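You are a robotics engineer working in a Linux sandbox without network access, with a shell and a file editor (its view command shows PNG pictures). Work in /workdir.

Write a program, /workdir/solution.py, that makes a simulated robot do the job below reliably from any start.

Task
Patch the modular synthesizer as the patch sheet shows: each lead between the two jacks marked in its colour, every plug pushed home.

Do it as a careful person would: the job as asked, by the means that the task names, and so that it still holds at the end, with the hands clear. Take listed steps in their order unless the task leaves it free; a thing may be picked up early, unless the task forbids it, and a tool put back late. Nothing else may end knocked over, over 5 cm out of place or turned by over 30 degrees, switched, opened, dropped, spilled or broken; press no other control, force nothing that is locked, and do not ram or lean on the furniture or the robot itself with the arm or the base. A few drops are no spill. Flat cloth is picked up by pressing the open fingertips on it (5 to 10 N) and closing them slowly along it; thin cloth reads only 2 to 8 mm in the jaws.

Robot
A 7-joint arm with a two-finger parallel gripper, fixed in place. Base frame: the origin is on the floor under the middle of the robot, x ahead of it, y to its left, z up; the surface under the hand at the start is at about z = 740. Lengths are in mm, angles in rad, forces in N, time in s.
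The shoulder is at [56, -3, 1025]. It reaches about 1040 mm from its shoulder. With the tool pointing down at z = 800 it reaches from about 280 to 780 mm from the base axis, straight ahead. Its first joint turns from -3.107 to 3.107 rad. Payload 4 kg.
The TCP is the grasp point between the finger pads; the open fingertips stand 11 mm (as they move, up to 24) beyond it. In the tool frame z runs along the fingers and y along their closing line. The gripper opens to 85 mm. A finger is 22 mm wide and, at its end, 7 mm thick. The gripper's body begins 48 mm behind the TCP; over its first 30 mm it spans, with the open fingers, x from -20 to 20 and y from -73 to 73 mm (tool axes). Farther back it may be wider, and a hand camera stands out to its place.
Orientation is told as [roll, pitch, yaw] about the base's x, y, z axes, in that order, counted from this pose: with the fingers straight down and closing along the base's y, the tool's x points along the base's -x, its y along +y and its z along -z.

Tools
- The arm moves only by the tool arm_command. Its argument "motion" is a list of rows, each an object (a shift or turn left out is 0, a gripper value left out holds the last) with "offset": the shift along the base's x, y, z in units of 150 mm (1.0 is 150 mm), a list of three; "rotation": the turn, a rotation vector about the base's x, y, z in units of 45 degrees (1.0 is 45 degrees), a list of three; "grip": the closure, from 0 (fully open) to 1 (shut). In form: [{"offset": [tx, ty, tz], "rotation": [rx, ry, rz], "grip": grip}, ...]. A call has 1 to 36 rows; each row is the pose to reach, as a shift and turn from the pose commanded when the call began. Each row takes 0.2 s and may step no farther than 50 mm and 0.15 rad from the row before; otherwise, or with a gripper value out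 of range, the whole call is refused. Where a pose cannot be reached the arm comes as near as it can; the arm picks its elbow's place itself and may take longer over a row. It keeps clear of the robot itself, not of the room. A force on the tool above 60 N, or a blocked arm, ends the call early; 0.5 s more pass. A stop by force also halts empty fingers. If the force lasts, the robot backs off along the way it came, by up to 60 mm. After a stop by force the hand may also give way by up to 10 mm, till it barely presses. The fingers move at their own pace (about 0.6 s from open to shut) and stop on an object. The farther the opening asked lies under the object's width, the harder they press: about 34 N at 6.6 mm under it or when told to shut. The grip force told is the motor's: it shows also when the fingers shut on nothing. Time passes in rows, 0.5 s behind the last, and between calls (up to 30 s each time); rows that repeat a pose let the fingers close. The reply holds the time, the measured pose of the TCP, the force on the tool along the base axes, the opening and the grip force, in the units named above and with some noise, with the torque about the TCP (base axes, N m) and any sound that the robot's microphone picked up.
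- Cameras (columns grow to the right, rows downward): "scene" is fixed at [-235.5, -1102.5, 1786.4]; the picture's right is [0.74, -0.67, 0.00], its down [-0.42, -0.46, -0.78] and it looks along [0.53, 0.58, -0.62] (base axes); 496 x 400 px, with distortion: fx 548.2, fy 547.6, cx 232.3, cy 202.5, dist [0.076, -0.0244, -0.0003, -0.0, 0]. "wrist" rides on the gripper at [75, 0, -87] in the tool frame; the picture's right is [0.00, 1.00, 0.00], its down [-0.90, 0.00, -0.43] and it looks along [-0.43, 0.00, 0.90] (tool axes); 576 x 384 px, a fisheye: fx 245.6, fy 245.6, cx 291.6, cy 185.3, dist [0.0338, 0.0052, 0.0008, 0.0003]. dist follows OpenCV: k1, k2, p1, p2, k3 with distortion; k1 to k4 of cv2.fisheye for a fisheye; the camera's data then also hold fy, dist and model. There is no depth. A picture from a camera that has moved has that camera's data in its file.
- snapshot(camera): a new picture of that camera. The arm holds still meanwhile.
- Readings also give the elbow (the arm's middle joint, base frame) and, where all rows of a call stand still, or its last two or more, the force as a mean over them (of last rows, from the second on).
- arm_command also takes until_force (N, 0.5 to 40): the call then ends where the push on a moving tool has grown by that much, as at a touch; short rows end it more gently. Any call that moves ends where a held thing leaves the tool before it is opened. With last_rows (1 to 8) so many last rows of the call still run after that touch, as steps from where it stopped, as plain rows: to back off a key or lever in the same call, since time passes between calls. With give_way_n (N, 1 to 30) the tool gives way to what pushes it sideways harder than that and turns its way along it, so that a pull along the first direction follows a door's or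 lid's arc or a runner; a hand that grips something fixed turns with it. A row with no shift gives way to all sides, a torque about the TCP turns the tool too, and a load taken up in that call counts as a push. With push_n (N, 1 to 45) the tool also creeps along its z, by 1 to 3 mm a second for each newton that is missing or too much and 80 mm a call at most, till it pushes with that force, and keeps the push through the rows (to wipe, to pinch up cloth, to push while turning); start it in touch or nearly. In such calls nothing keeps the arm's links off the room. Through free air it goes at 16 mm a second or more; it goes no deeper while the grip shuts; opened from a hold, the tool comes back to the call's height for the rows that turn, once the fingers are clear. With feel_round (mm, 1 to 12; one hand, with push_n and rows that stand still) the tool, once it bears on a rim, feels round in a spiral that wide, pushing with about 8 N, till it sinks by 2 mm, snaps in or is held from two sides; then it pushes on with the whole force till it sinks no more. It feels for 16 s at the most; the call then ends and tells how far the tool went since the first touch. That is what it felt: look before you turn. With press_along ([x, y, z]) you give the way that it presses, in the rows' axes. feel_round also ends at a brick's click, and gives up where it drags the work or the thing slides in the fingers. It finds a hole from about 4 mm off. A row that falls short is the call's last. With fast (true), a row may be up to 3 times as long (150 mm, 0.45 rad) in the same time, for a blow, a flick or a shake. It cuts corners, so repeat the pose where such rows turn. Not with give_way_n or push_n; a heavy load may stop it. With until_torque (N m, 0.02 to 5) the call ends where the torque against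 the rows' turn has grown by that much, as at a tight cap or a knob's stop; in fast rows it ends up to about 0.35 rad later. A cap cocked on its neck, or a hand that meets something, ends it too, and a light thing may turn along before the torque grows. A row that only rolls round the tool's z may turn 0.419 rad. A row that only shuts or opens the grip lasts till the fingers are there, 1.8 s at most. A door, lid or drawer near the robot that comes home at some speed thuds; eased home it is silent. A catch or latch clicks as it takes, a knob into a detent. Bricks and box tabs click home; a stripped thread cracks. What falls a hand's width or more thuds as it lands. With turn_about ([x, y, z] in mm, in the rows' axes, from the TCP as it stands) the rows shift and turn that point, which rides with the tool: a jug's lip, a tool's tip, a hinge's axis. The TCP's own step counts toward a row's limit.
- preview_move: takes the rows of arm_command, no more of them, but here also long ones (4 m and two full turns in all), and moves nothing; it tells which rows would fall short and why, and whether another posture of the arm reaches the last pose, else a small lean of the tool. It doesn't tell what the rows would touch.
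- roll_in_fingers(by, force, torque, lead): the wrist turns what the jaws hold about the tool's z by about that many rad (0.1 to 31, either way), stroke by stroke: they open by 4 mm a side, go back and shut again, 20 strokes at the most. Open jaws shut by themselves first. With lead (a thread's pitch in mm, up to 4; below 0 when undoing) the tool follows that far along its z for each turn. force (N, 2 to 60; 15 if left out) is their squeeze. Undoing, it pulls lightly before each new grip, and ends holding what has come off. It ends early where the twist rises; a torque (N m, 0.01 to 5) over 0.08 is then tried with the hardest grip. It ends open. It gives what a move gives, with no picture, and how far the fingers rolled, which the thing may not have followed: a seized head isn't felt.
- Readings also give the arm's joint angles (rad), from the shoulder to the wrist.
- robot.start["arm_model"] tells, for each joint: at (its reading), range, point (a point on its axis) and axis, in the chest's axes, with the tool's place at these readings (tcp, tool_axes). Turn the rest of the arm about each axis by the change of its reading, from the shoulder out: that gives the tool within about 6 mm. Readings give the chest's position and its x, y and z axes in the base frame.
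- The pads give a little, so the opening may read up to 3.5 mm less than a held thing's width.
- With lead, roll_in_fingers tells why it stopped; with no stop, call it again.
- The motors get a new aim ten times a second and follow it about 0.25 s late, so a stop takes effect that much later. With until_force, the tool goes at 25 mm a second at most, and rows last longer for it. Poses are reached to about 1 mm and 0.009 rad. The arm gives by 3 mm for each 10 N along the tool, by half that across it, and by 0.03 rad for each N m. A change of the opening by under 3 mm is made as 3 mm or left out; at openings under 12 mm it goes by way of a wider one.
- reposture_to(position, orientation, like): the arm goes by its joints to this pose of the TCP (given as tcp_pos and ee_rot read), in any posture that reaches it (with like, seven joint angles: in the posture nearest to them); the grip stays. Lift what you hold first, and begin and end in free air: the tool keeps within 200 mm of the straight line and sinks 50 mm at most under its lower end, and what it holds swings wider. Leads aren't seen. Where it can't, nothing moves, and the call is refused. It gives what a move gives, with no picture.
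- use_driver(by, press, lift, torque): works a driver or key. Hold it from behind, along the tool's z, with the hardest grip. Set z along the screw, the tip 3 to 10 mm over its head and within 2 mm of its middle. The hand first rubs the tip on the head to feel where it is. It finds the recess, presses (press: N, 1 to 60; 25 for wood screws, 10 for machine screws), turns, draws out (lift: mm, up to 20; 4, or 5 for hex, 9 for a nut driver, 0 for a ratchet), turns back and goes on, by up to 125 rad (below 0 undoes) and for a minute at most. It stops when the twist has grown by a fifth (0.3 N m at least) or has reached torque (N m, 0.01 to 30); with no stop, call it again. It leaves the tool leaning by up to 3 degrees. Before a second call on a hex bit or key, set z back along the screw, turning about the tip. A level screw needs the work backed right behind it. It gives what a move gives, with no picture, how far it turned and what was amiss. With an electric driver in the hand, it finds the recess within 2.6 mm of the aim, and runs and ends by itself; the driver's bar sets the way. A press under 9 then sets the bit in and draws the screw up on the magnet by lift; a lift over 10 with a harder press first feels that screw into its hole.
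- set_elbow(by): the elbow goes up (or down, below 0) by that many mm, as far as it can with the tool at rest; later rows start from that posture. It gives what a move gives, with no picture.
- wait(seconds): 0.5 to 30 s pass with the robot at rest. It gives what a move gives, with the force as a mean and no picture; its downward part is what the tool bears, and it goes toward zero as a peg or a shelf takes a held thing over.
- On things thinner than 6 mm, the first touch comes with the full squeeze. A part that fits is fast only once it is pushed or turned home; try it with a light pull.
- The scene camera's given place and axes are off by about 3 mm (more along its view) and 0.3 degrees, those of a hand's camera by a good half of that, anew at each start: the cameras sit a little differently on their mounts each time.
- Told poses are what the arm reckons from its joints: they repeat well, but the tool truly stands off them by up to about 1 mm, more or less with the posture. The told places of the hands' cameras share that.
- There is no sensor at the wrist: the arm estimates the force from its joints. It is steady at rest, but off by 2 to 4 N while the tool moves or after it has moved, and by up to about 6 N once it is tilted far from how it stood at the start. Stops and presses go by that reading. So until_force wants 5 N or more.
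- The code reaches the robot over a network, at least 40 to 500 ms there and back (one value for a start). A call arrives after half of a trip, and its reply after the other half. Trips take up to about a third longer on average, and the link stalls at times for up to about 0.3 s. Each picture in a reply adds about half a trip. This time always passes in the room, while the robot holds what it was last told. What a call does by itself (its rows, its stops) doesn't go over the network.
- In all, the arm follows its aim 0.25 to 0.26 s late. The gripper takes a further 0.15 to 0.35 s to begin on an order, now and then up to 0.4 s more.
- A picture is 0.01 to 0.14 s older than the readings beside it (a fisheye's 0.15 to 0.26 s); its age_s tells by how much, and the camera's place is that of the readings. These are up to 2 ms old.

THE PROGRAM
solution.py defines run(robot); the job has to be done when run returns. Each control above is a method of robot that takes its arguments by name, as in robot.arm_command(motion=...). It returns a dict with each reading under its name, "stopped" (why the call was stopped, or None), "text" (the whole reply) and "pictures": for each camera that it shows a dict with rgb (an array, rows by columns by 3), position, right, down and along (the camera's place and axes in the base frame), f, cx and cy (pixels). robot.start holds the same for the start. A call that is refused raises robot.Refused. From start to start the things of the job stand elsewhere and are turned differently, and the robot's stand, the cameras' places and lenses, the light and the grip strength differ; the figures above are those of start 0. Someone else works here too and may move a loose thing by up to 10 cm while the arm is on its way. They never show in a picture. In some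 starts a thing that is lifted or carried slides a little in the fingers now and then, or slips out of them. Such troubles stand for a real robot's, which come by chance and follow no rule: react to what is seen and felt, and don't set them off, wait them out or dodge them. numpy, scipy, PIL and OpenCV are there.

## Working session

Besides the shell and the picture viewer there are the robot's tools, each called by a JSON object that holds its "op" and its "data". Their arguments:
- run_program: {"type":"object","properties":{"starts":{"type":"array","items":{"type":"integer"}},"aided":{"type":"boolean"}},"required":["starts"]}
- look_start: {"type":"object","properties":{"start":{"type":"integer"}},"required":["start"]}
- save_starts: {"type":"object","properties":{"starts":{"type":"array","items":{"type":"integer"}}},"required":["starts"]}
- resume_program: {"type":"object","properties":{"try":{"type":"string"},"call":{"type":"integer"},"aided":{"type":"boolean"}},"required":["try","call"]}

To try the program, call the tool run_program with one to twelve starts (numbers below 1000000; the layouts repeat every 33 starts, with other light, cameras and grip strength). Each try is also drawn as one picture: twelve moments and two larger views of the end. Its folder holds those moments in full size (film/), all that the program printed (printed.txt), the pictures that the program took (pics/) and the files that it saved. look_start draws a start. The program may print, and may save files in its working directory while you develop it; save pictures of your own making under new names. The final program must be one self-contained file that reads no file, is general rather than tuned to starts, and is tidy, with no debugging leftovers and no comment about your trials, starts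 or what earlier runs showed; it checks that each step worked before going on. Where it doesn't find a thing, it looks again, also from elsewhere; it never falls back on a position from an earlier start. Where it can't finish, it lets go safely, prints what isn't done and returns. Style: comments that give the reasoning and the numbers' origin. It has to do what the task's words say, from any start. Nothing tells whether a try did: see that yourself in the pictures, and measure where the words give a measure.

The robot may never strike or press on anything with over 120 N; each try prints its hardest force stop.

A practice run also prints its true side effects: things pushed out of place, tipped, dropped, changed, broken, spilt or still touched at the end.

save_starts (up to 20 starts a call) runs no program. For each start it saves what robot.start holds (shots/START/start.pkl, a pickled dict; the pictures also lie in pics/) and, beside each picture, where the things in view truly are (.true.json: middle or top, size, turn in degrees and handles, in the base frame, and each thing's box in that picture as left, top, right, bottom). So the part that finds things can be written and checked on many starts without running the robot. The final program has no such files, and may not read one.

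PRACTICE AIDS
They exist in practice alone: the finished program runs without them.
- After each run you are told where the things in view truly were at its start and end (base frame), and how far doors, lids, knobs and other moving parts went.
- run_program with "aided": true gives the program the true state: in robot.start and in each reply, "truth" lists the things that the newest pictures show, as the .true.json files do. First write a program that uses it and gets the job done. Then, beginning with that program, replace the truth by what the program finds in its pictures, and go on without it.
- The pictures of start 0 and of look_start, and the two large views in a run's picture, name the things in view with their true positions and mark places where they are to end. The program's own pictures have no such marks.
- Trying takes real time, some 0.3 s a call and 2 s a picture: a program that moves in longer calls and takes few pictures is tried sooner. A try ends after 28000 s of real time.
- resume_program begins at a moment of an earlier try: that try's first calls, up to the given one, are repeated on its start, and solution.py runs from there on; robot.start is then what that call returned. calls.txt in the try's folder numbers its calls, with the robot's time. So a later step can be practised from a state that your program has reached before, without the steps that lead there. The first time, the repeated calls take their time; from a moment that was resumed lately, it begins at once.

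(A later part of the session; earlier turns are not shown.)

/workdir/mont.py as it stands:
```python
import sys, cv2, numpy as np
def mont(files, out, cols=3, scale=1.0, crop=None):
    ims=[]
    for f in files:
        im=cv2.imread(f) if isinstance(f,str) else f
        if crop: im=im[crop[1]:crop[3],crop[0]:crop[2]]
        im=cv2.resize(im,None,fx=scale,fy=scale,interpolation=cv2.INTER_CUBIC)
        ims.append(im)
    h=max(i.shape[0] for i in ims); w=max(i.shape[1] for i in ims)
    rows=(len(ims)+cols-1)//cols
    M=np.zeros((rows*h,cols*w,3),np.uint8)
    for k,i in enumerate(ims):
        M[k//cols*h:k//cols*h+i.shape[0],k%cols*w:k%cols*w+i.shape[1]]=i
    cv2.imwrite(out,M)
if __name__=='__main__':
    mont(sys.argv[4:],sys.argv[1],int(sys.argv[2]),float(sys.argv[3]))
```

View /workdir/v/b.png

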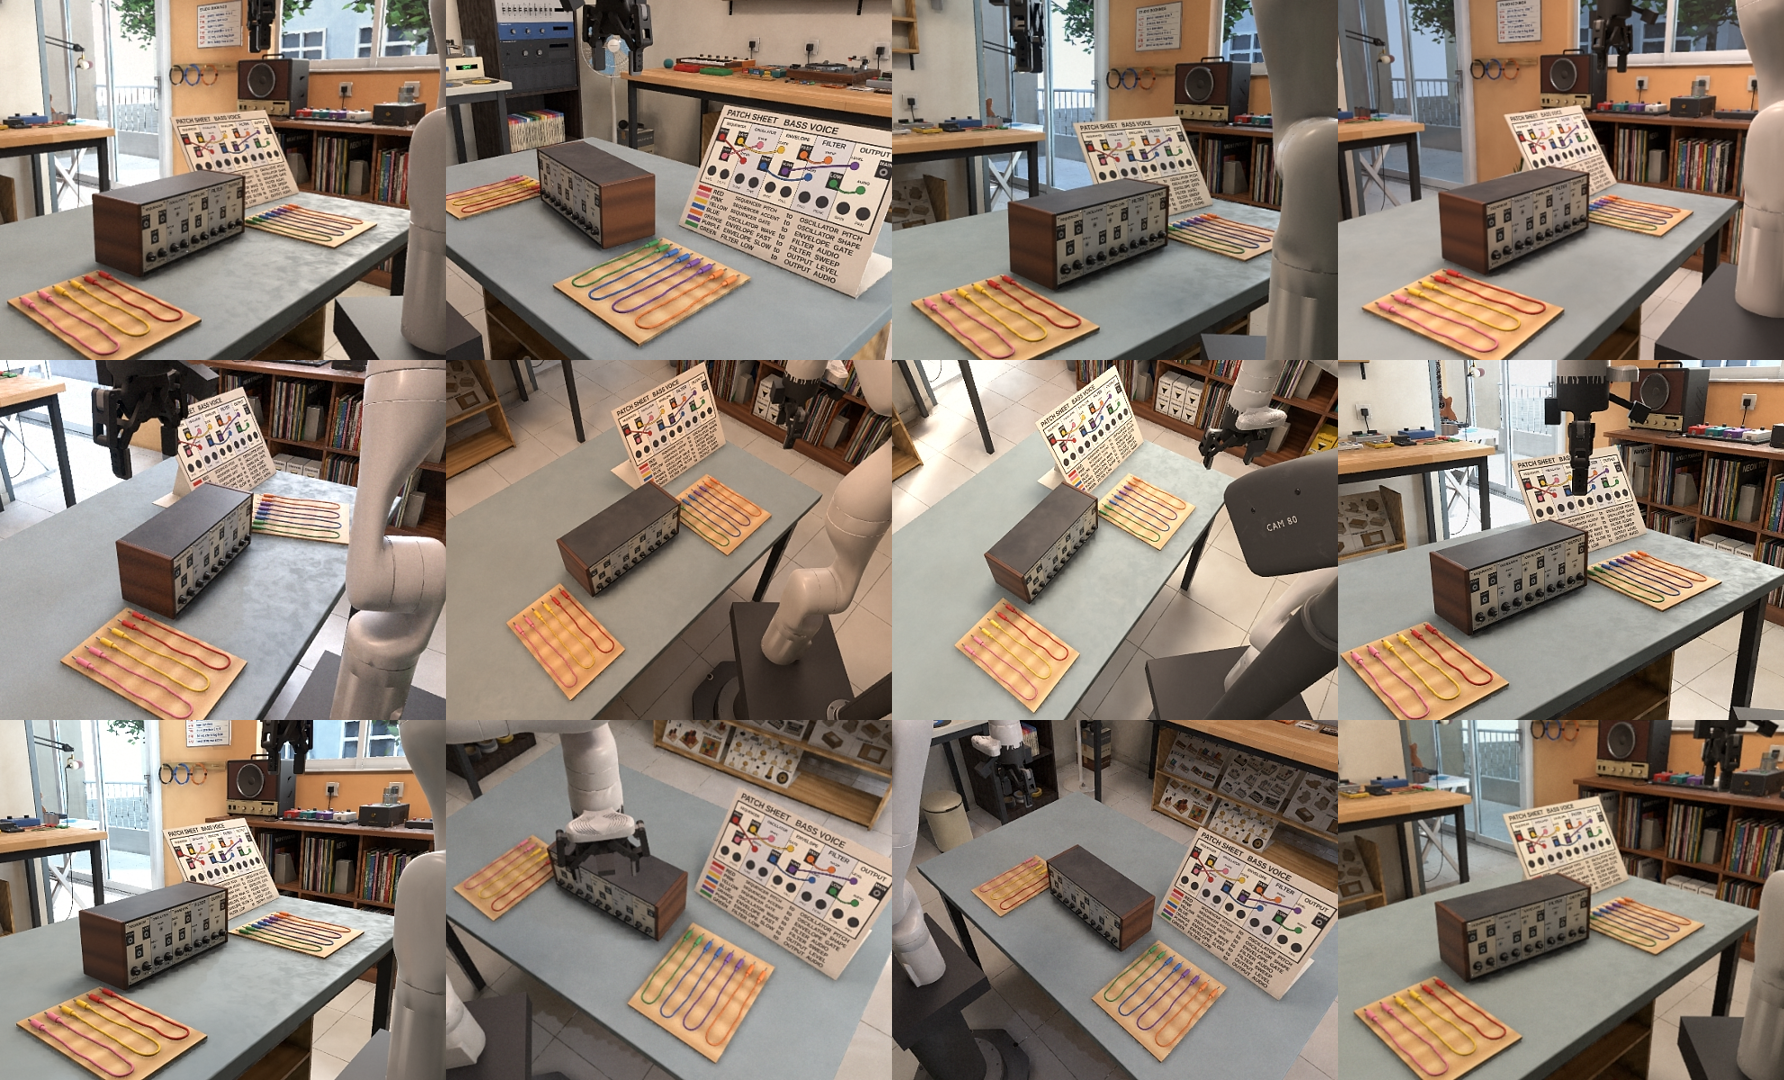

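View /workdir/v/c.png

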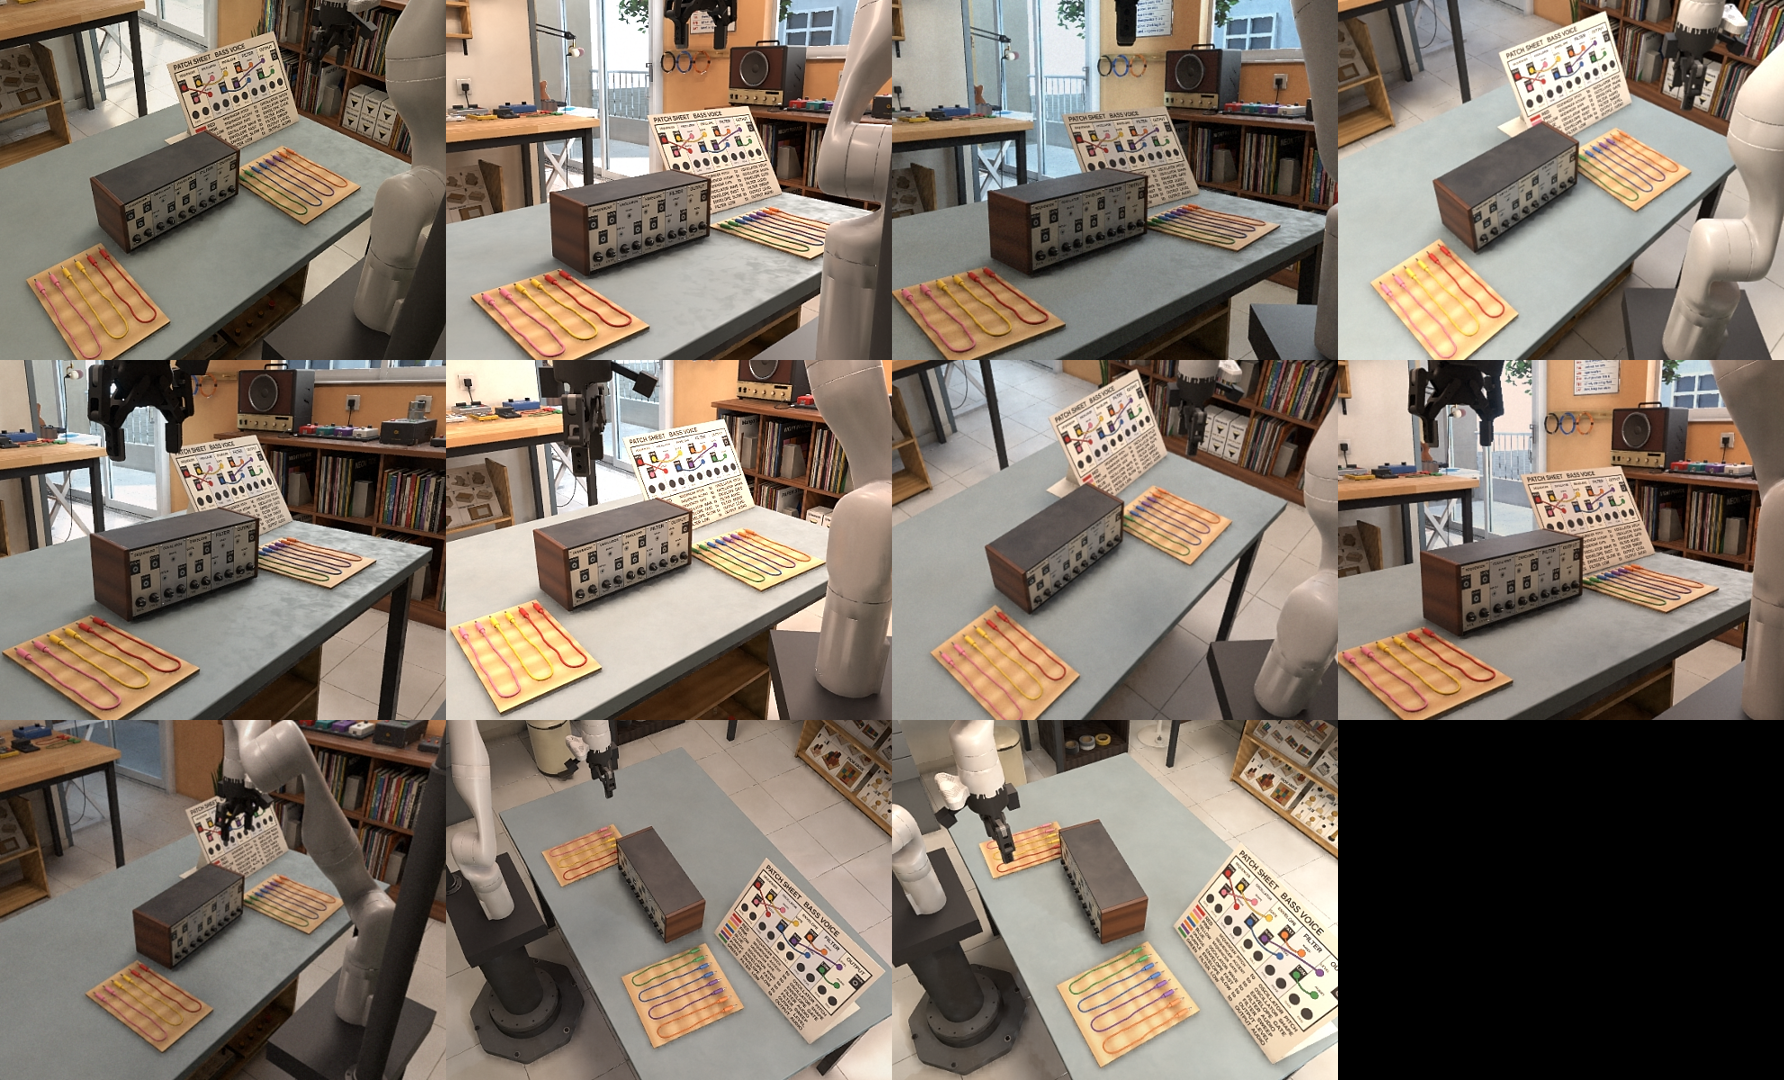

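```bash
cd /workdir && cat > geo.py <<'E'
import numpy as np, cv2, json, pickle
from scipy.spatial.transform import Rotation as Rot
class Cam:
    def __init__(s,p):
        s.rgb=p.get('rgb'); s.pos=np.array(p['position'],float)
        R=np.array([p['right'],p['down'],p['along']],float).T
        u,_,vt=np.linalg.svd(R); s.R=u@vt
        s.fx=p['f']; s.fy=p.get('fy',p['f']); s.cx=p['cx']; s.cy=p['cy']
        s.d=np.array(p['dist'],float); s.fish=p['model']=='fisheye'
    def px(s,P):
        q=(np.asarray(P,float)-s.pos)@s.R
        x,y,z=q[...,0],q[...,1],q[...,2]
        if s.fish:
            r=np.hypot(x,y)+1e-12; t=np.arctan2(r,z); t2=t*t; k=s.d
            m=t*(1+t2*(k[0]+t2*(k[1]+t2*(k[2]+t2*k[3]))))/r
            u,v=x*m,y*m
        else:
            a,b=x/z,y/z; r2=a*a+b*b; k1,k2,p1,p2,k3=s.d
            m=1+r2*(k1+r2*(k2+r2*k3))
            u=a*m+2*p1*a*b+p2*(r2+2*a*a); v=b*m+p1*(r2+2*b*b)+2*p2*a*b
        return np.stack([s.cx+s.fx*u,s.cy+s.fy*v],-1)
    def ray(s,uv):
        uv=np.asarray(uv,float); u=(uv[...,0]-s.cx)/s.fx; v=(uv[...,1]-s.cy)/s.fy
        if s.fish:
            r=np.hypot(u,v)+1e-12; t=r.copy(); k=s.d
            for _ in range(10):
                t2=t*t; t=r/(1+t2*(k[0]+t2*(k[1]+t2*(k[2]+t2*k[3]))))
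            q=np.stack([u/r*np.sin(t),v/r*np.sin(t),np.cos(t)],-1)
        else:
            a,b=u.copy(),v.copy(); k1,k2,p1,p2,k3=s.d
            for _ in range(10):
                r2=a*a+b*b; m=1+r2*(k1+r2*(k2+r2*k3))
                a=(u-2*p1*a*b-p2*(r2+2*a*a))/m; b=(v-p1*(r2+2*b*b)-2*p2*a*b)/m
            q=np.stack([a,b,np.ones_like(a)],-1); q/=np.linalg.norm(q,axis=-1,keepdims=True)
        return q@s.R.T
    def hit(s,uv,p0,n):
        d=s.ray(uv); n=np.asarray(n,float)
        return s.pos+d*(((np.asarray(p0)-s.pos)@n)/(d@n))[...,None]
    def onz(s,uv,z): return s.hit(uv,[0,0,z],[0,0,1])
def load(png):
    p=json.load(open(png[:-4]+'.json')); p['rgb']=cv2.imread(png)[...,::-1].copy(); return Cam(p)
def tri(cams,uvs):
    A=np.zeros((3,3)); b=np.zeros(3)
    for c,uv in zip(cams,uvs):
        d=c.ray(np.array(uv,float)); M=np.eye(3)-np.outer(d,d); A+=M; b+=M@c.pos
    return np.linalg.solve(A,b)
E
python3 - <<'E'
from geo import *
c=load('shots/0/pics/000_scene.png')
for uv in [(570,625),(385,490),(657,572),(650,610),(965,838),(442,763),(600,910),(803,748),(643,629),(146,492),(220,557),(333,405),(1228,652),(505,252),(45,412)]:
    print(uv,c.onz(np.array(uv)/2.5-.3,740).round())
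p=c.onz(np.array((570,625))/2.5-.3,740)
for uv in [(570,525),(385,395)]: print(c.hit(np.array(uv)/2.5-.3,p,[1,0,0]))
E
```

```text
(570, 625) [ 501. -274.  740.]
(385, 490) [494.  63. 740.]
(657, 572) [ 635. -276.  740.]
(650, 610) [ 584. -316.  740.]
(965, 838) [ 582. -737.  740.]
(442, 763) [ 275. -336.  740.]
(600, 910) [ 275. -566.  740.]
(803, 748) [ 555. -564.  740.]
(643, 629) [ 556. -333.  740.]
(146, 492) [274. 258. 740.]
(220, 557) [276.  88. 740.]
(333, 405) [553. 263. 740.]
(1228, 652) [ 995. -777.  740.]
(505, 252) [1004.  441.  740.]
(45, 412) [261. 504. 740.]
[ 501.16255485 -275.18074687  883.6898612 ]
[501.16255485  50.72603601 884.93420719]
```

```bash
cd /workdir && cat > base.py <<'E'
import numpy as np, time, pickle
from scipy.spatial.transform import Rotation as Rot
R0=np.diag([-1.,1,-1])
def toolR(rpy): return Rot.from_euler('xyz',rpy).as_matrix()@R0
def rpyof(R): return Rot.from_matrix(R@R0).as_euler('xyz')
def hand(heading,tilt,flip=True):
    h=np.array([np.cos(heading),np.sin(heading),0]); up=np.array([0,0,1.])
    z=np.sin(tilt)*h-np.cos(tilt)*up; x=np.cos(tilt)*h+np.sin(tilt)*up
    if not flip: x=-x
    return np.array([x,np.cross(z,x),z]).T
class Arm:
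    def __init__(s,robot):
        s.r=robot; s.take(robot.start); s.grip=0.0
    def take(s,rep):
        s.rep=rep; s.p=np.array(rep['tcp_pos'],float); s.R=toolR(rep['ee_rot']); return rep
    def rows(s,p,R=None,step=45,grip=None,hold=0):
        R=s.R if R is None else R
        d=np.asarray(p,float)-s.p; w=Rot.from_matrix(R@s.R.T).as_rotvec()
        n=int(max(1,np.ceil(np.linalg.norm(d)/step),np.ceil(np.linalg.norm(w)/.14)))
        if grip is not None: s.grip=grip
        rows=[dict(offset=list(map(float,d*k/n/150)),rotation=list(map(float,w*k/n/(np.pi/4))),grip=float(s.grip)) for k in range(1,n+1)]
        return rows+[rows[-1]]*hold
    def go(s,p,R=None,step=45,grip=None,hold=0,**kw):
        t=time.time()
        rep=s.take(s.r.arm_command(motion=s.rows(p,R,step,grip,hold),**kw))
        print('go',np.round(p,1),'->',rep['tcp_pos'],rep['ee_rot'],'F',rep['force'],'w',rep['grip_width'],rep['gripper_force'],'t',rep['t'],rep['stopped'],list(rep.get('pictures',{})),'q',rep['joint angles'],round(time.time()-t,1))
        return rep
    def repost(s,p,R,like=None):
        kw={} if like is None else dict(like=list(map(float,like)))
        rep=s.take(s.r.reposture_to(position=list(map(float,p)),orientation=list(map(float,rpyof(R))),**kw)); print(rep['text']); return rep
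    def snap(s,c='wrist'):
        t=time.time(); rep=s.r.snapshot(camera=c); print('snap',c,round(time.time()-t,1),rep.get('t')); return rep['pictures'][c]
E
cat base.py > solution.py; cat >> solution.py <<'E'
def run(robot):
    a=Arm(robot); D=np.radians
    a.repost([400,-110,1000],hand(0,0),like=[-0.3,0.4,0,1.5,0,1.2,0])
    r=a.go([400,-110,990],hand(0,D(20))); print(r['text']); print(r.keys())
    r=robot.snapshot(camera='wrist'); print(r['text'],r.keys())
    a.go([420,-200,860],hand(0,D(40))); a.snap()
    a.go([430,-110,820],hand(0,D(35))); a.snap(); a.snap('scene')
    a.go([430,-20,820],hand(0,D(30))); a.snap()
    a.go([430,-200,820],hand(D(20),D(50))); a.snap()
    a.go([430,-450,900],hand(0,D(70))); a.snap()
    a.go([520,-520,950],hand(0,D(75))); a.snap()
    a.go([480,-450,860],hand(0,D(30))); a.snap()
    a.go([490,-441,790],hand(0,D(30)),grip=.65); a.snap(); a.snap('scene')
E
```

```text
(no output)
```

{"op": "run_program", "data": {"starts": [0], "aided": true}}

```text
start 0: the program ran to its end; ended at 25 s after 21 calls; force stops 0; side effects: none; picture: runs/003_start0/film.png
truly, at the start (base frame, mm): red synthesizer lead middle [381.0, 107.0, 750.0]; red mini jack plug middle [504.0, 122.0, 753.0], turned -90.0 degrees; red mini jack plug middle [504.0, 92.0, 753.0], turned -90.0 degrees; orange synthesizer lead middle [381.0, -542.0, 750.0]; orange mini jack plug middle [504.0, -527.0, 753.0], turned -90.0 degrees; orange mini jack plug middle [504.0, -557.0, 753.0], turned -90.0 degrees; blue synthesizer lead middle [381.0, -426.0, 750.0]; blue mini jack plug middle [504.0, -411.0, 753.0], turned -90.0 degrees; blue mini jack plug middle [504.0, -441.0, 753.0], turned -90.0 degrees; purple synthesizer lead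 middle [381.0, -484.0, 750.0]; purple mini jack plug middle [504.0, -469.0, 753.0], turned -90.0 degrees; purple mini jack plug middle [504.0, -499.0, 753.0], turned -90.0 degrees; yellow synthesizer lead middle [381.0, 165.0, 750.0]; yellow mini jack plug middle [504.0, 180.0, 753.0], turned -90.0 degrees; yellow mini jack plug middle [504.0, 150.0, 753.0], turned -90.0 degrees; green synthesizer lead middle [381.0, -368.0, 750.0]
truly, at the end (base frame, mm): red synthesizer lead middle [381.0, 107.0, 750.0]; red mini jack plug middle [504.0, 122.0, 753.0], turned -90.0 degrees; red mini jack plug middle [504.0, 92.0, 753.0], turned -90.0 degrees; orange synthesizer lead middle [381.0, -542.0, 750.0]; orange mini jack plug middle [504.0, -527.0, 753.0], turned -90.0 degrees; orange mini jack plug middle [504.0, -557.0, 753.0], turned -90.0 degrees; blue synthesizer lead middle [381.0, -426.0, 750.0]; blue mini jack plug middle [504.0, -411.0, 753.0], turned -90.0 degrees; blue mini jack plug middle [504.0, -441.0, 753.0], turned -90.0 degrees; purple synthesizer lead middle [381.0, -484.0, 750.0]; purple mini jack plug middle [504.0, -469.0, 753.0], turned -90.0 degrees; purple mini jack plug middle [504.0, -499.0, 753.0], turned -90.0 degrees; yellow synthesizer lead middle [381.0, 165.0, 750.0]; yellow mini jack plug middle [504.0, 180.0, 753.0], turned -90.0 degrees; yellow mini jack plug middle [504.0, 150.0, 753.0], turned -90.0 degrees; green synthesizer lead middle [381.0, -368.0, 750.0]
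.0], [0.0, 0.0, 1.0]]
go [ 400 -110  990] -> [399.6, -110.3, 990.3] [0.0, 0.349, -3.138] F [0.4, 1.5, -0.5] w 85.1 0.1 t 9.1 None [] q [-0.705, -0.016, -0.253, 2.136, -0.237, 0.717, 0.611] 2.4
t: 9.1
tcp_pos: [399.6, -110.3, 990.3]
ee_rot: [0.0, 0.349, -3.138]
force: [0.4, 1.5, -0.5]
wrist_torque: [-0.32, 0.15, -0.12]
grip_width: 85.1
gripper_force: 0.1
joint angles: [-0.705, -0.016, -0.253, 2.136, -0.237, 0.717, 0.611]
elbow: [50.2, 0.9, 1444.9]
joints allow a turn about the tool's z of: [3.665, -2.443]
chest position: [-0.2, -0.1, 1024.6]
chest axes: [[1.0, 0.0, 0.0001], [0.0, 1.0, 0.0], [-0.0001, 0.0, 1.0]]
dict_keys(['stopped', 'text', 't', 'tcp_pos', 'ee_rot', 'force', 'wrist_torque', 'grip_width', 'gripper_force', 'joint angles', 'elbow', "joints allow a turn about the tool's z of", 'chest position', 'chest axes', 'truth', 'pictures'])
taken dict_keys(['stopped', 'text', 'taken', 'truth', 'pictures'])
go [ 420 -200  860] -> [420.3, -198.9, 860.0] [-0.003, 0.701, 3.138] F [-0.5, 2.1, -0.1] w 85.1 0.0 t 12.0 None [] q [-1.709, 0.901, -1.246, 2.433, -0.918, -0.4, 1.843] 3.2
snap wrist 2.0 None
go [ 430 -110  820] -> [429.2, -131.6, 828.7] [-0.002, 0.627, 3.138] F [0.4, 1.7, -0.7] w 85.1 0.1 t 13.9 None [] q [-1.445, 1.218, -1.487, 2.531, -1.063, -0.997, 1.798] 2.7
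snap wrist 3.1 None
snap scene 1.1 None
go [430 -20 820] -> [431.3, -119.9, 828.9] [-0.007, 0.609, -3.14] F [-1.6, 1.2, -1.4] w 85.1 0.0 t 14.9 None [] q [-1.4, 1.196, -1.487, 2.527, -1.089, -1.0, 1.768] 1.2
snap wrist 1.9 None
go [ 430 -200  820] -> [429.1, -200.4, 820.0] [0.002, 0.874, -2.793] F [-0.2, 1.9, -1.7] w 85.1 0.1 t 16.9 None [] q [-1.778, 1.122, -1.033, 2.274, -1.093, -0.014, 2.618] 2.3
snap wrist 2.1 None
go [ 430 -450  900] -> [430.4, -448.7, 899.1] [-0.001, 1.22, -3.141] F [-1.6, 2.7, -1.5] w 85.1 0.0 t 19.5 None [] q [-1.941, 1.147, -0.908, 1.808, -1.011, 0.496, 2.435] 2.3
snap wrist 4.2 None
go [ 520 -520  950] -> [521.0, -520.8, 950.0] [-0.023, 1.307, 3.121] F [-1.2, 2.8, -2.9] w 85.1 0.0 t 20.8 None [] q [-1.714, 1.159, -0.867, 1.466, -0.981, 0.614, 2.21] 1.4
snap wrist 2.7 None
go [ 480 -450  860] -> [478.8, -450.2, 860.9] [0.009, 0.532, 3.142] F [0.4, 1.5, -0.7] w 85.1 0.1 t 22.6 None [] q [-1.161, 0.75, -0.194, 1.553, -0.555, 0.628, 1.452] 2.0
snap wrist 1.7 None
go [ 490 -441  790] -> [489.8, -441.3, 789.4] [0.0, 0.522, -3.134] F [-0.3, 1.2, 0.1] w 30.4 0.0 t 24.9 None [] q [-1.161, 0.881, -0.243, 1.576, -0.572, 0.489, 1.518] 2.0
snap wrist 2.2 None
snap scene 1.1 None
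```

```bash
cd /workdir && ls -R runs/003_start0; head -20 runs/003_start0/printed.txt; cat runs/003_start0/calls.txt | cut -c1-200; python3 mont.py v/a.png 3 1.1 runs/003_start0/pics/*wrist.png
```

```text
runs/003_start0:
calls.txt
film
film.png
pics
printed.txt
solution.py

runs/003_start0/film:
00_0s.png
01_8s.png
02_8s.png
03_14s.png
04_14s.png
05_14s.png
06_20s.png
07_20s.png
08_25s.png
09_25s.png
10_25s.png
11_25s.png

runs/003_start0/pics:
000_scene.json
000_scene.png
000_wrist.json
000_wrist.png
004_wrist.json
004_wrist.png
006_wrist.json
006_wrist.png
009_wrist.json
009_wrist.png
010_scene.json
010_scene.png
012_wrist.json
012_wrist.png
014_wrist.json
014_wrist.png
017_wrist.json
017_wrist.png
019_wrist.json
019_wrist.png
021_wrist.json
021_wrist.png
024_wrist.json
024_wrist.png
025_scene.json
025_scene.png
t: 7.9
tcp_pos: [400.1, -110.1, 1000.1]
ee_rot: [0.0, -0.004, 3.142]
force: [1.5, -0.7, -0.3]
wrist_torque: [-0.25, 0.29, 0.31]
grip_width: 85.1
gripper_force: 0.1
joint angles: [-0.565, 0.188, -0.297, 1.815, 0.061, 1.15, 0.248]
elbow: [122.0, -46.1, 1438.9]
chest position: [-0.1, -0.1, 1024.6]
chest axes: [[1.0, 0.0, 0.0], [0.0, 1.0, 0.0], [0.0, 0.0, 1.0]]
go [ 400 -110  990] -> [399.6, -110.3, 990.3] [0.0, 0.349, -3.138] F [0.4, 1.5, -0.5] w 85.1 0.1 t 9.1 None [] q [-0.705, -0.016, -0.253, 2.136, -0.237, 0.717, 0.611] 2.4
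t: 9.1
tcp_pos: [399.6, -110.3, 990.3]
ee_rot: [0.0, 0.349, -3.138]
force: [0.4, 1.5, -0.5]
wrist_torque: [-0.32, 0.15, -0.12]
grip_width: 85.1
gripper_force: 0.1
joint angles: [-0.705, -0.016, -0.253, 2.136, -0.237, 0.717, 0.611]
1 7.9 s reposture_to
2 9.1 s arm_command
3 9.1 s snapshot
4 12.0 s arm_command
5 12.0 s snapshot
6 13.9 s arm_command
7 13.9 s snapshot
8 14.0 s snapshot
9 14.9 s arm_command
10 14.9 s snapshot
11 16.9 s arm_command
12 17.0 s snapshot
13 19.5 s arm_command
14 19.6 s snapshot
15 20.8 s arm_command
16 20.8 s snapshot
17 22.6 s arm_command
18 22.7 s snapshot
19 24.9 s arm_command
20 25.0 s snapshot
21 25.1 s snapshot
```

View /workdir/runs/003_start0/film.png

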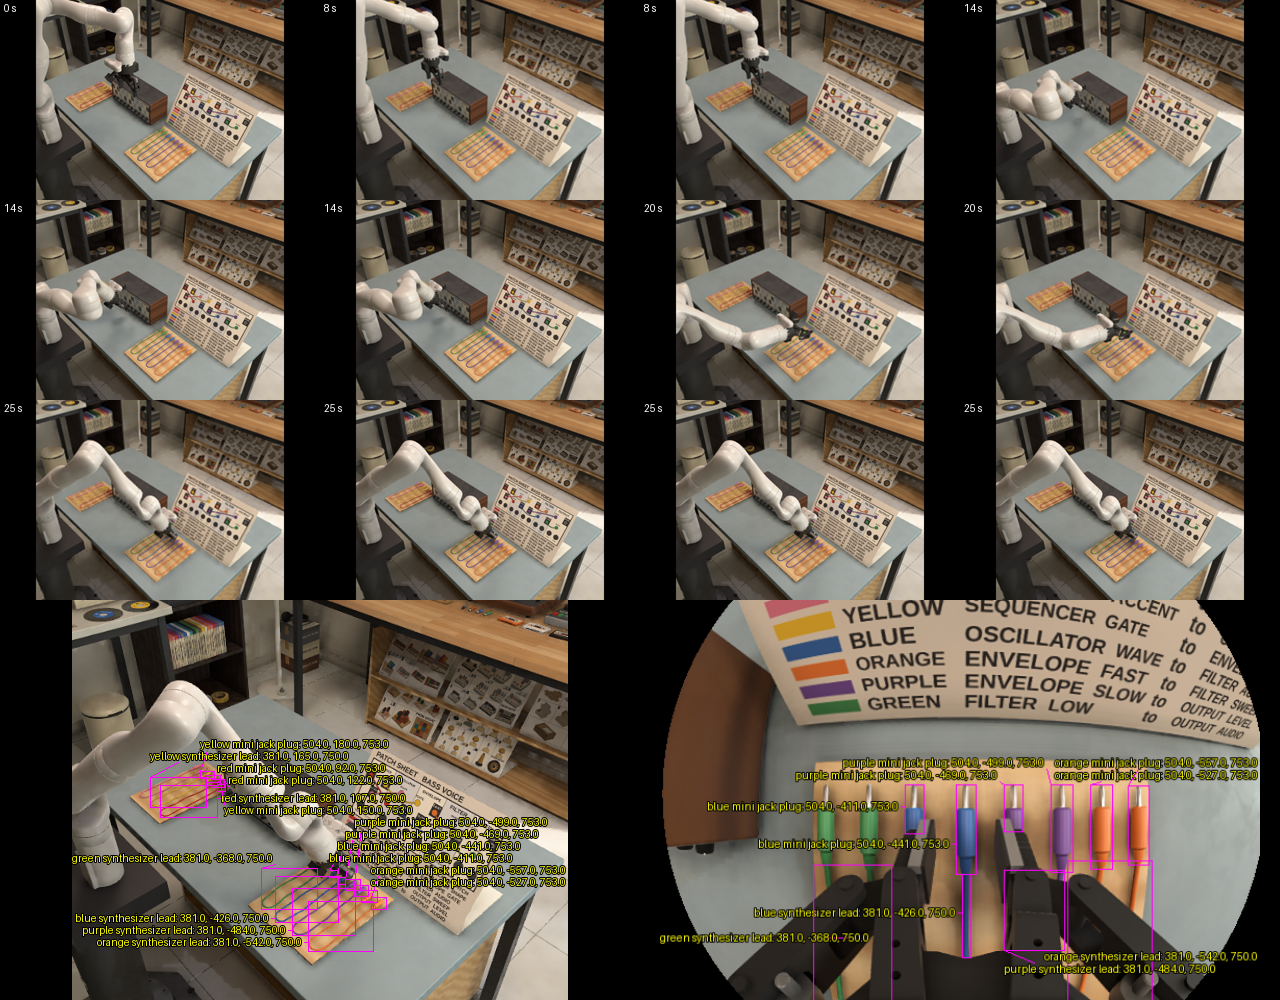

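View /workdir/v/a.png

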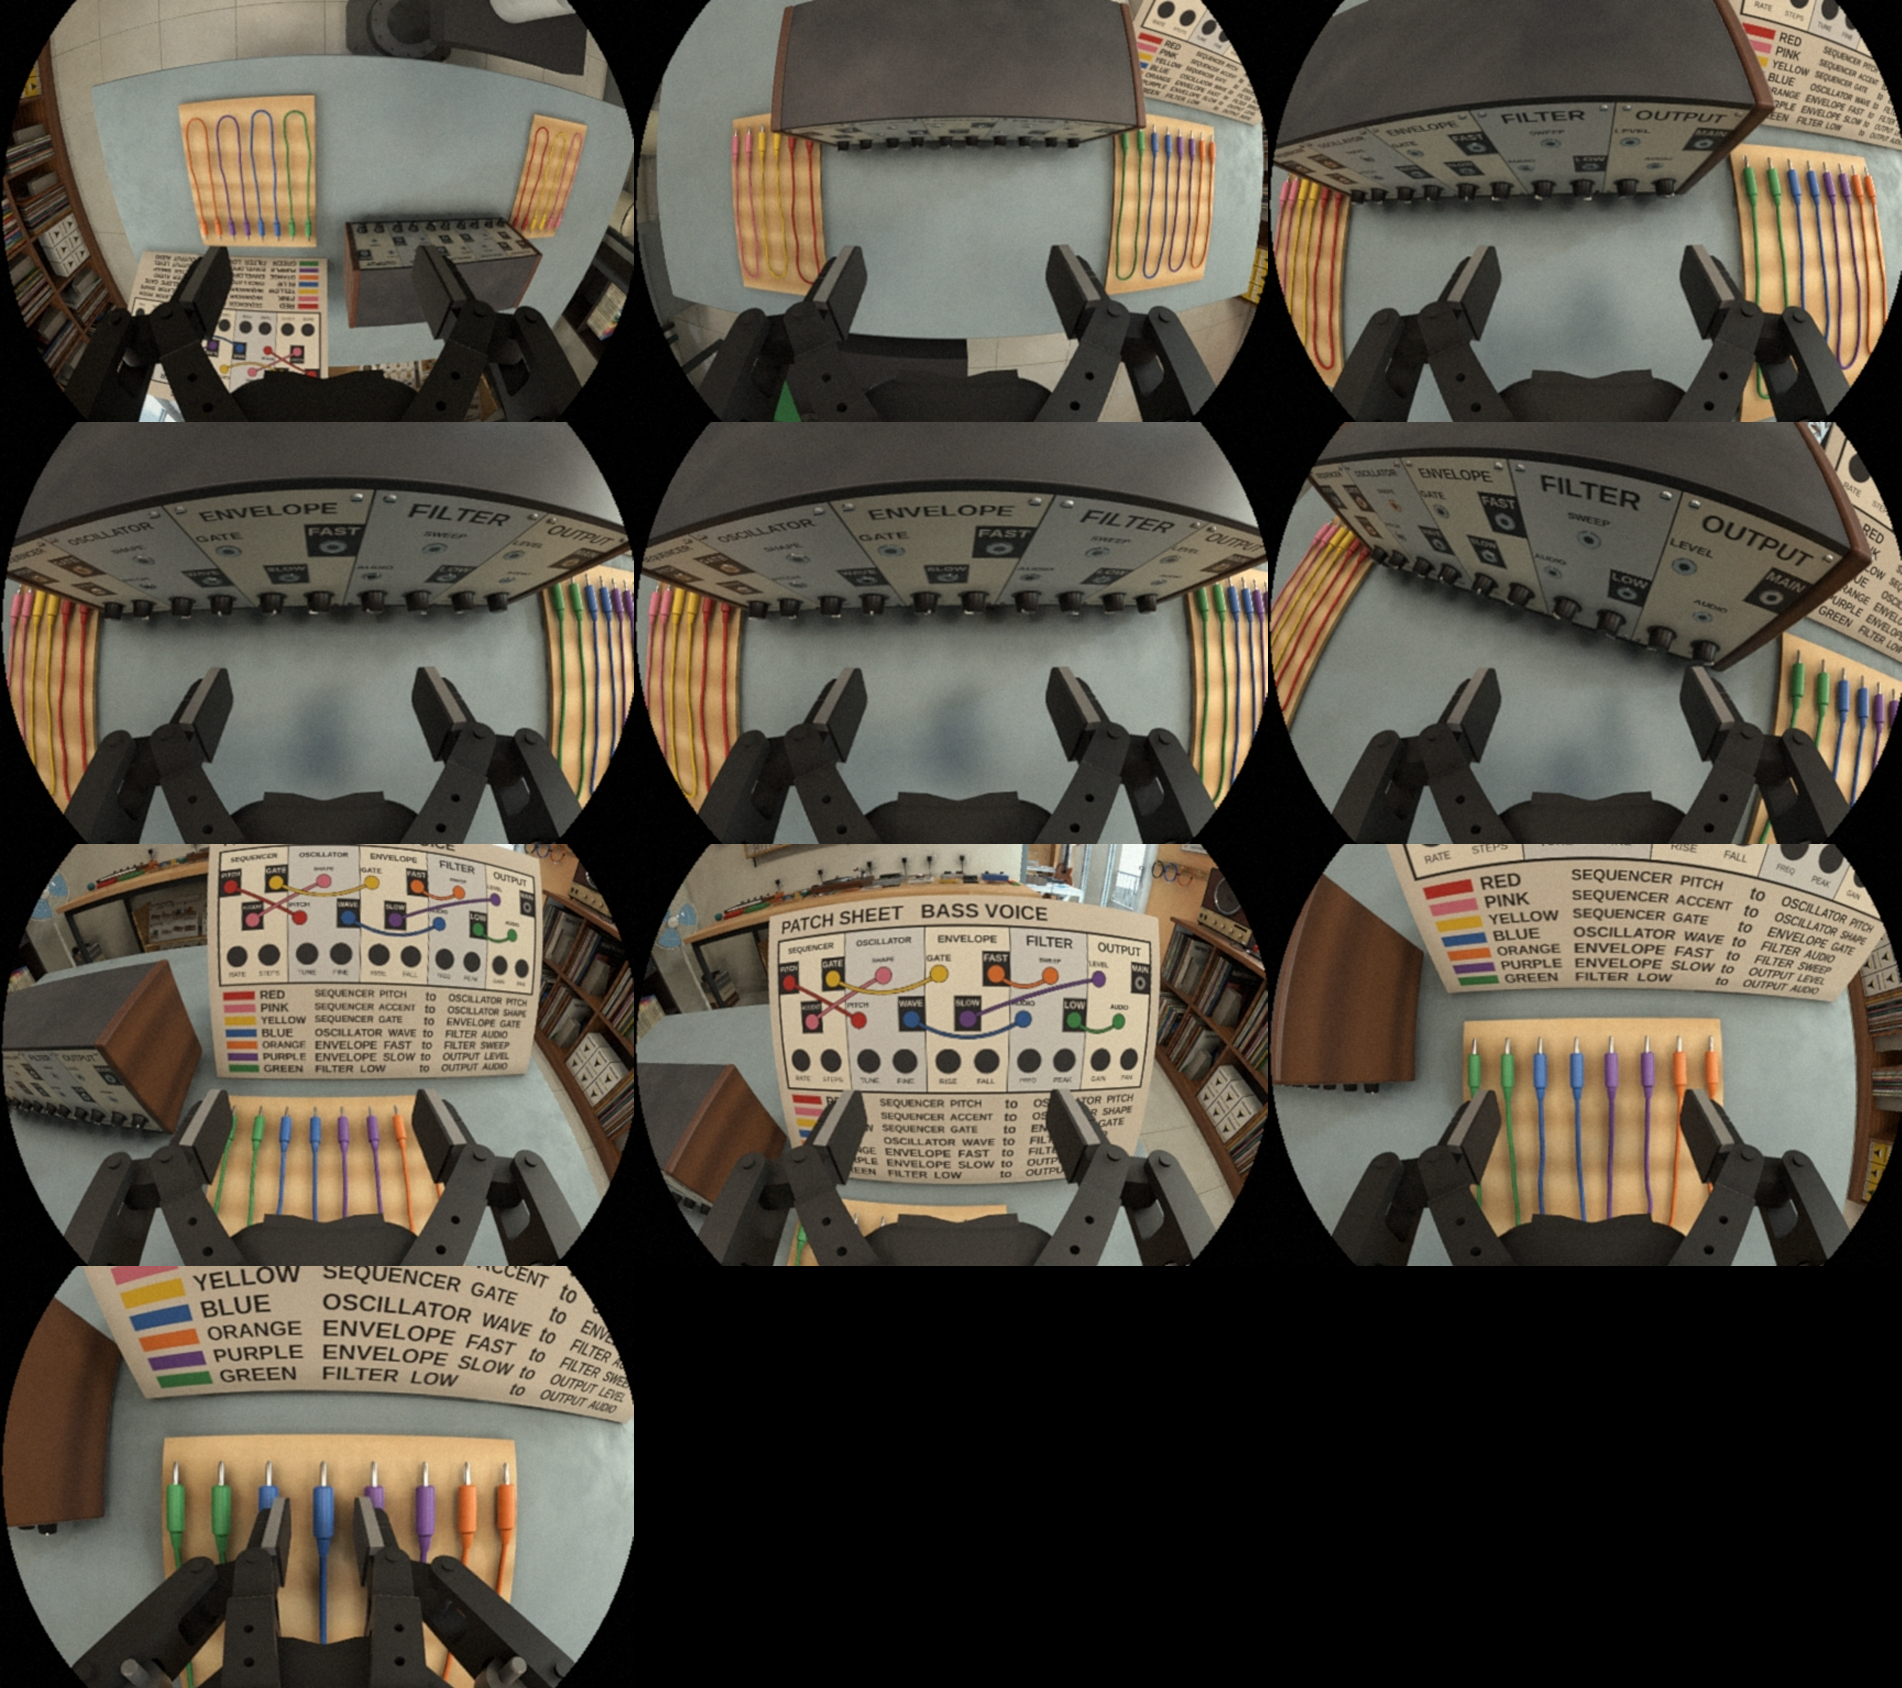

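```bash
cd /workdir && cat >> geo.py <<'E'
def rect(c,o,ex,ey,w,h,s):
    """picture of the plane o+u*ex+v*ey, u in 0..w, v in 0..h, s px per mm"""
    u,v=np.meshgrid((np.arange(int(w*s))+.5)/s,(np.arange(int(h*s))+.5)/s)
    P=np.asarray(o,float)+u[...,None]*np.asarray(ex,float)+v[...,None]*np.asarray(ey,float)
    q=c.px(P).astype(np.float32)
    return cv2.remap(c.rgb,q[...,0],q[...,1],cv2.INTER_CUBIC)
def save(f,im): cv2.imwrite(f,np.ascontiguousarray(im[...,::-1]) if im.ndim==3 else im)
E
python3 - <<'E'
from geo import *
ims=[]
for n in ['000','006','009','014']:
    c=load(f'runs/003_start0/pics/{n}_wrist.png')
    ims.append(rect(c,[500,70,900],[0,-1,0],[0,0,-1],370,170,2.5))
save('v/a.png',np.vstack([np.hstack(ims[:2]),np.hstack(ims[2:])]))
c=load('runs/003_start0/pics/024_wrist.png')
save('v/b.png',rect(c,[545,-400,753.5],[0,-1,0],[-1,0,0],100,100,9))
E
```

```text
(no output)
```

View /workdir/v/a.png

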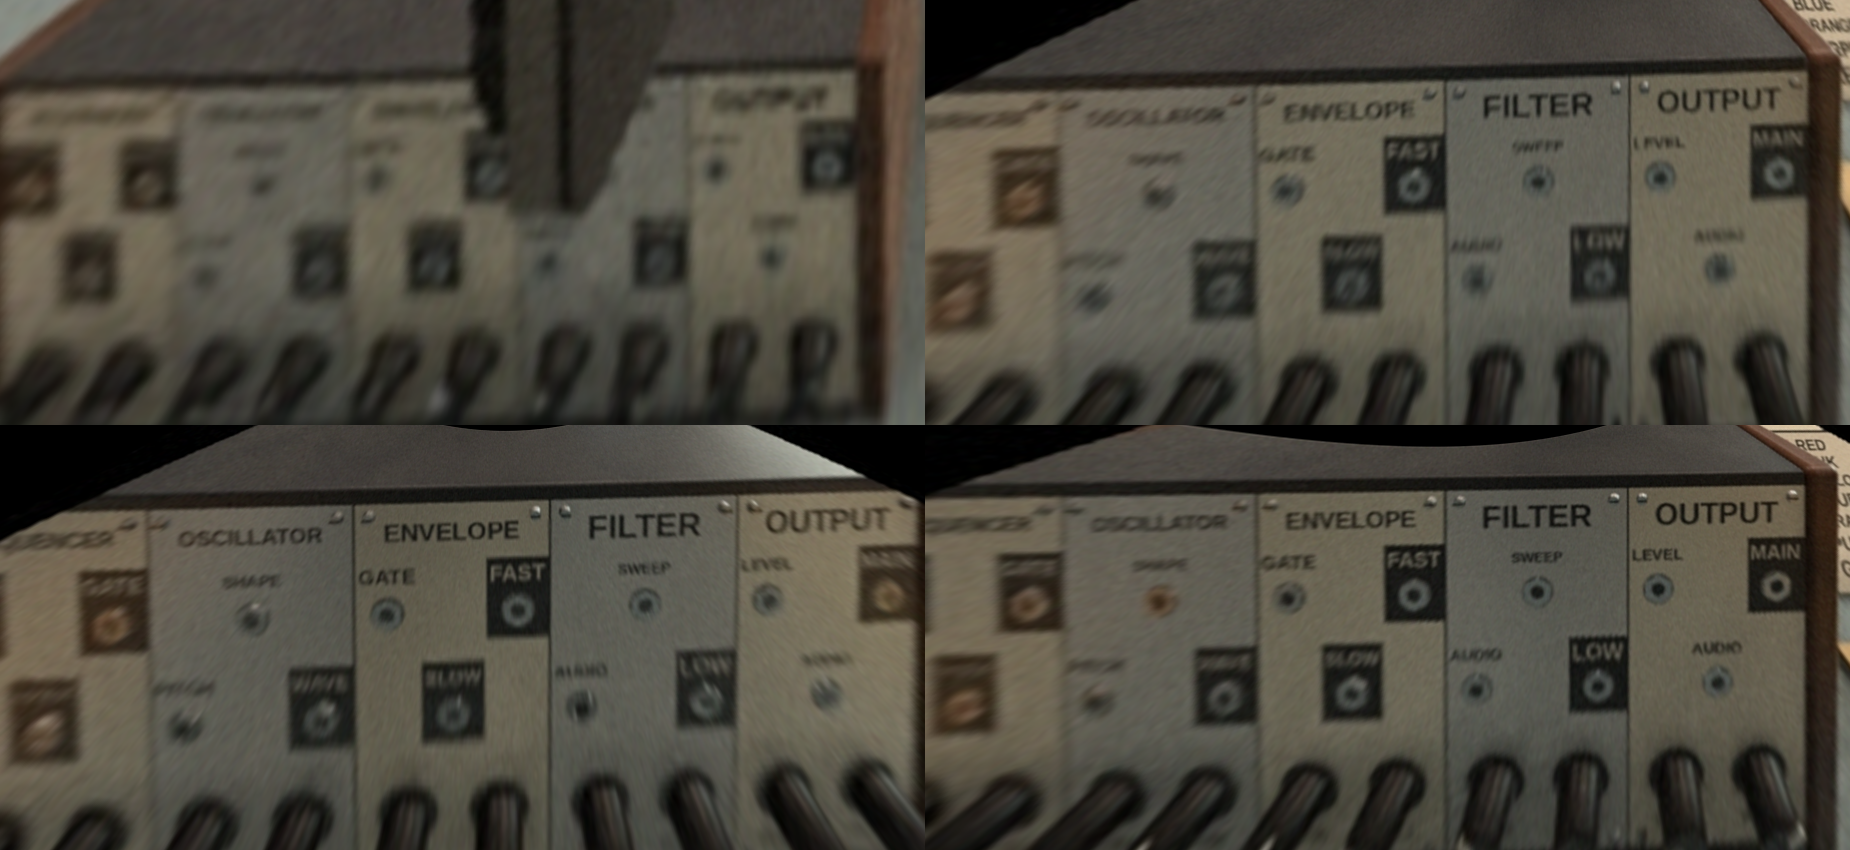

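View /workdir/v/b.png

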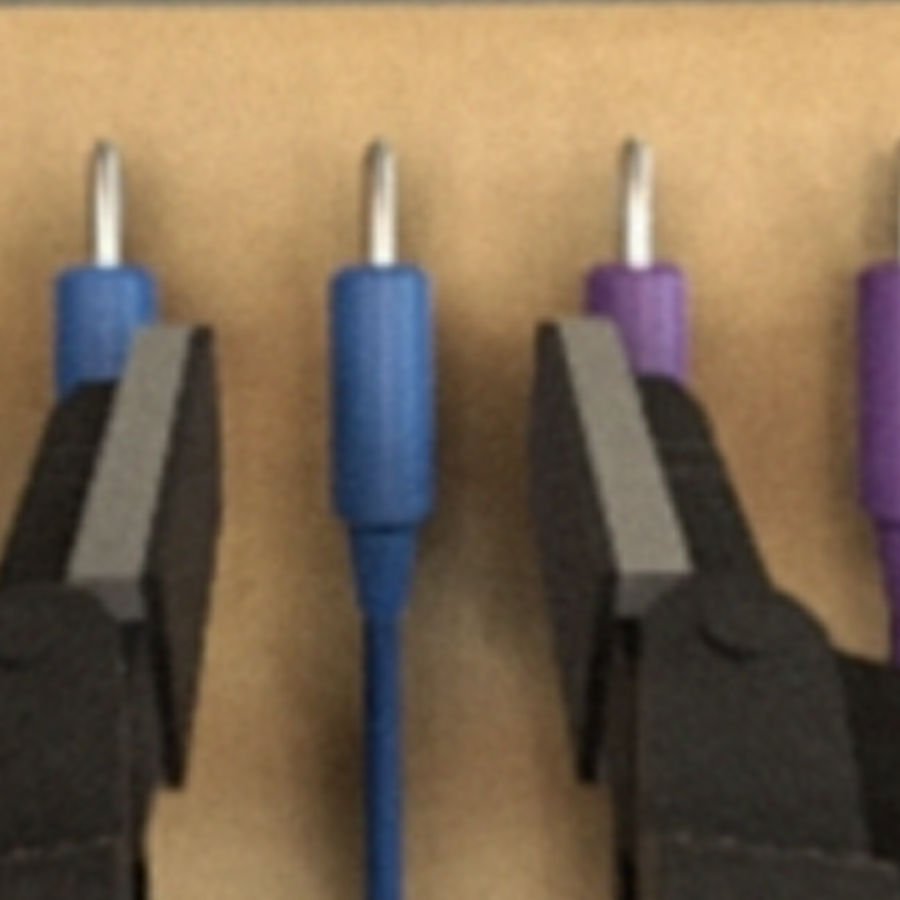

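```bash
cd /workdir && python3 - <<'E'
from geo import *
c=load('shots/26/pics/000_scene.png')
save('v/a.png',cv2.resize(c.rgb,None,fx=2.5,fy=2.5,interpolation=cv2.INTER_CUBIC))
save('v/b.png',rect(c,[1100,600,740],[0,-1,0],[-1,0,0],1400,900,.8))
E
cat base.py > solution.py; cat >> solution.py <<'E'
def run(robot):
    a=Arm(robot); D=np.radians
    a.repost([550,-10,1000],hand(0,0),like=[0,0.4,0,1.5,0,1.2,0])
    def v(p,R):
        a.go(p,R,hold=2); a.snap()
    v([560,-10,900],hand(0,D(45)))
    v([600,-10,840],hand(0,D(65)))
    v([620,100,810],hand(0,D(75)))
    v([620,20,810],hand(0,D(75)))
    v([620,-50,810],hand(0,D(75)))
    v([620,-120,810],hand(0,D(75)))
    v([620,-100,810],hand(D(25),D(70)))
    v([620,80,810],hand(D(-25),D(70)))
    Rx=lambda r:Rot.from_rotvec([D(r),0,0]).as_matrix()
    v([590,0,860],Rx(50)@hand(0,D(80)))
    v([590,0,860],Rx(0)@hand(0,D(70)))
    v([590,0,860],Rx(-50)@hand(0,D(80)))
    v([590,0,860],Rx(0)@hand(0,D(70)))
    v([600,-10,1000],hand(0,D(25)))
    v([750,-10,1000],hand(0,D(25)))
    v([620,-400,950],hand(0,D(60)))
    v([700,-420,950],hand(0,D(75)))
E
```

```text
(no output)
```

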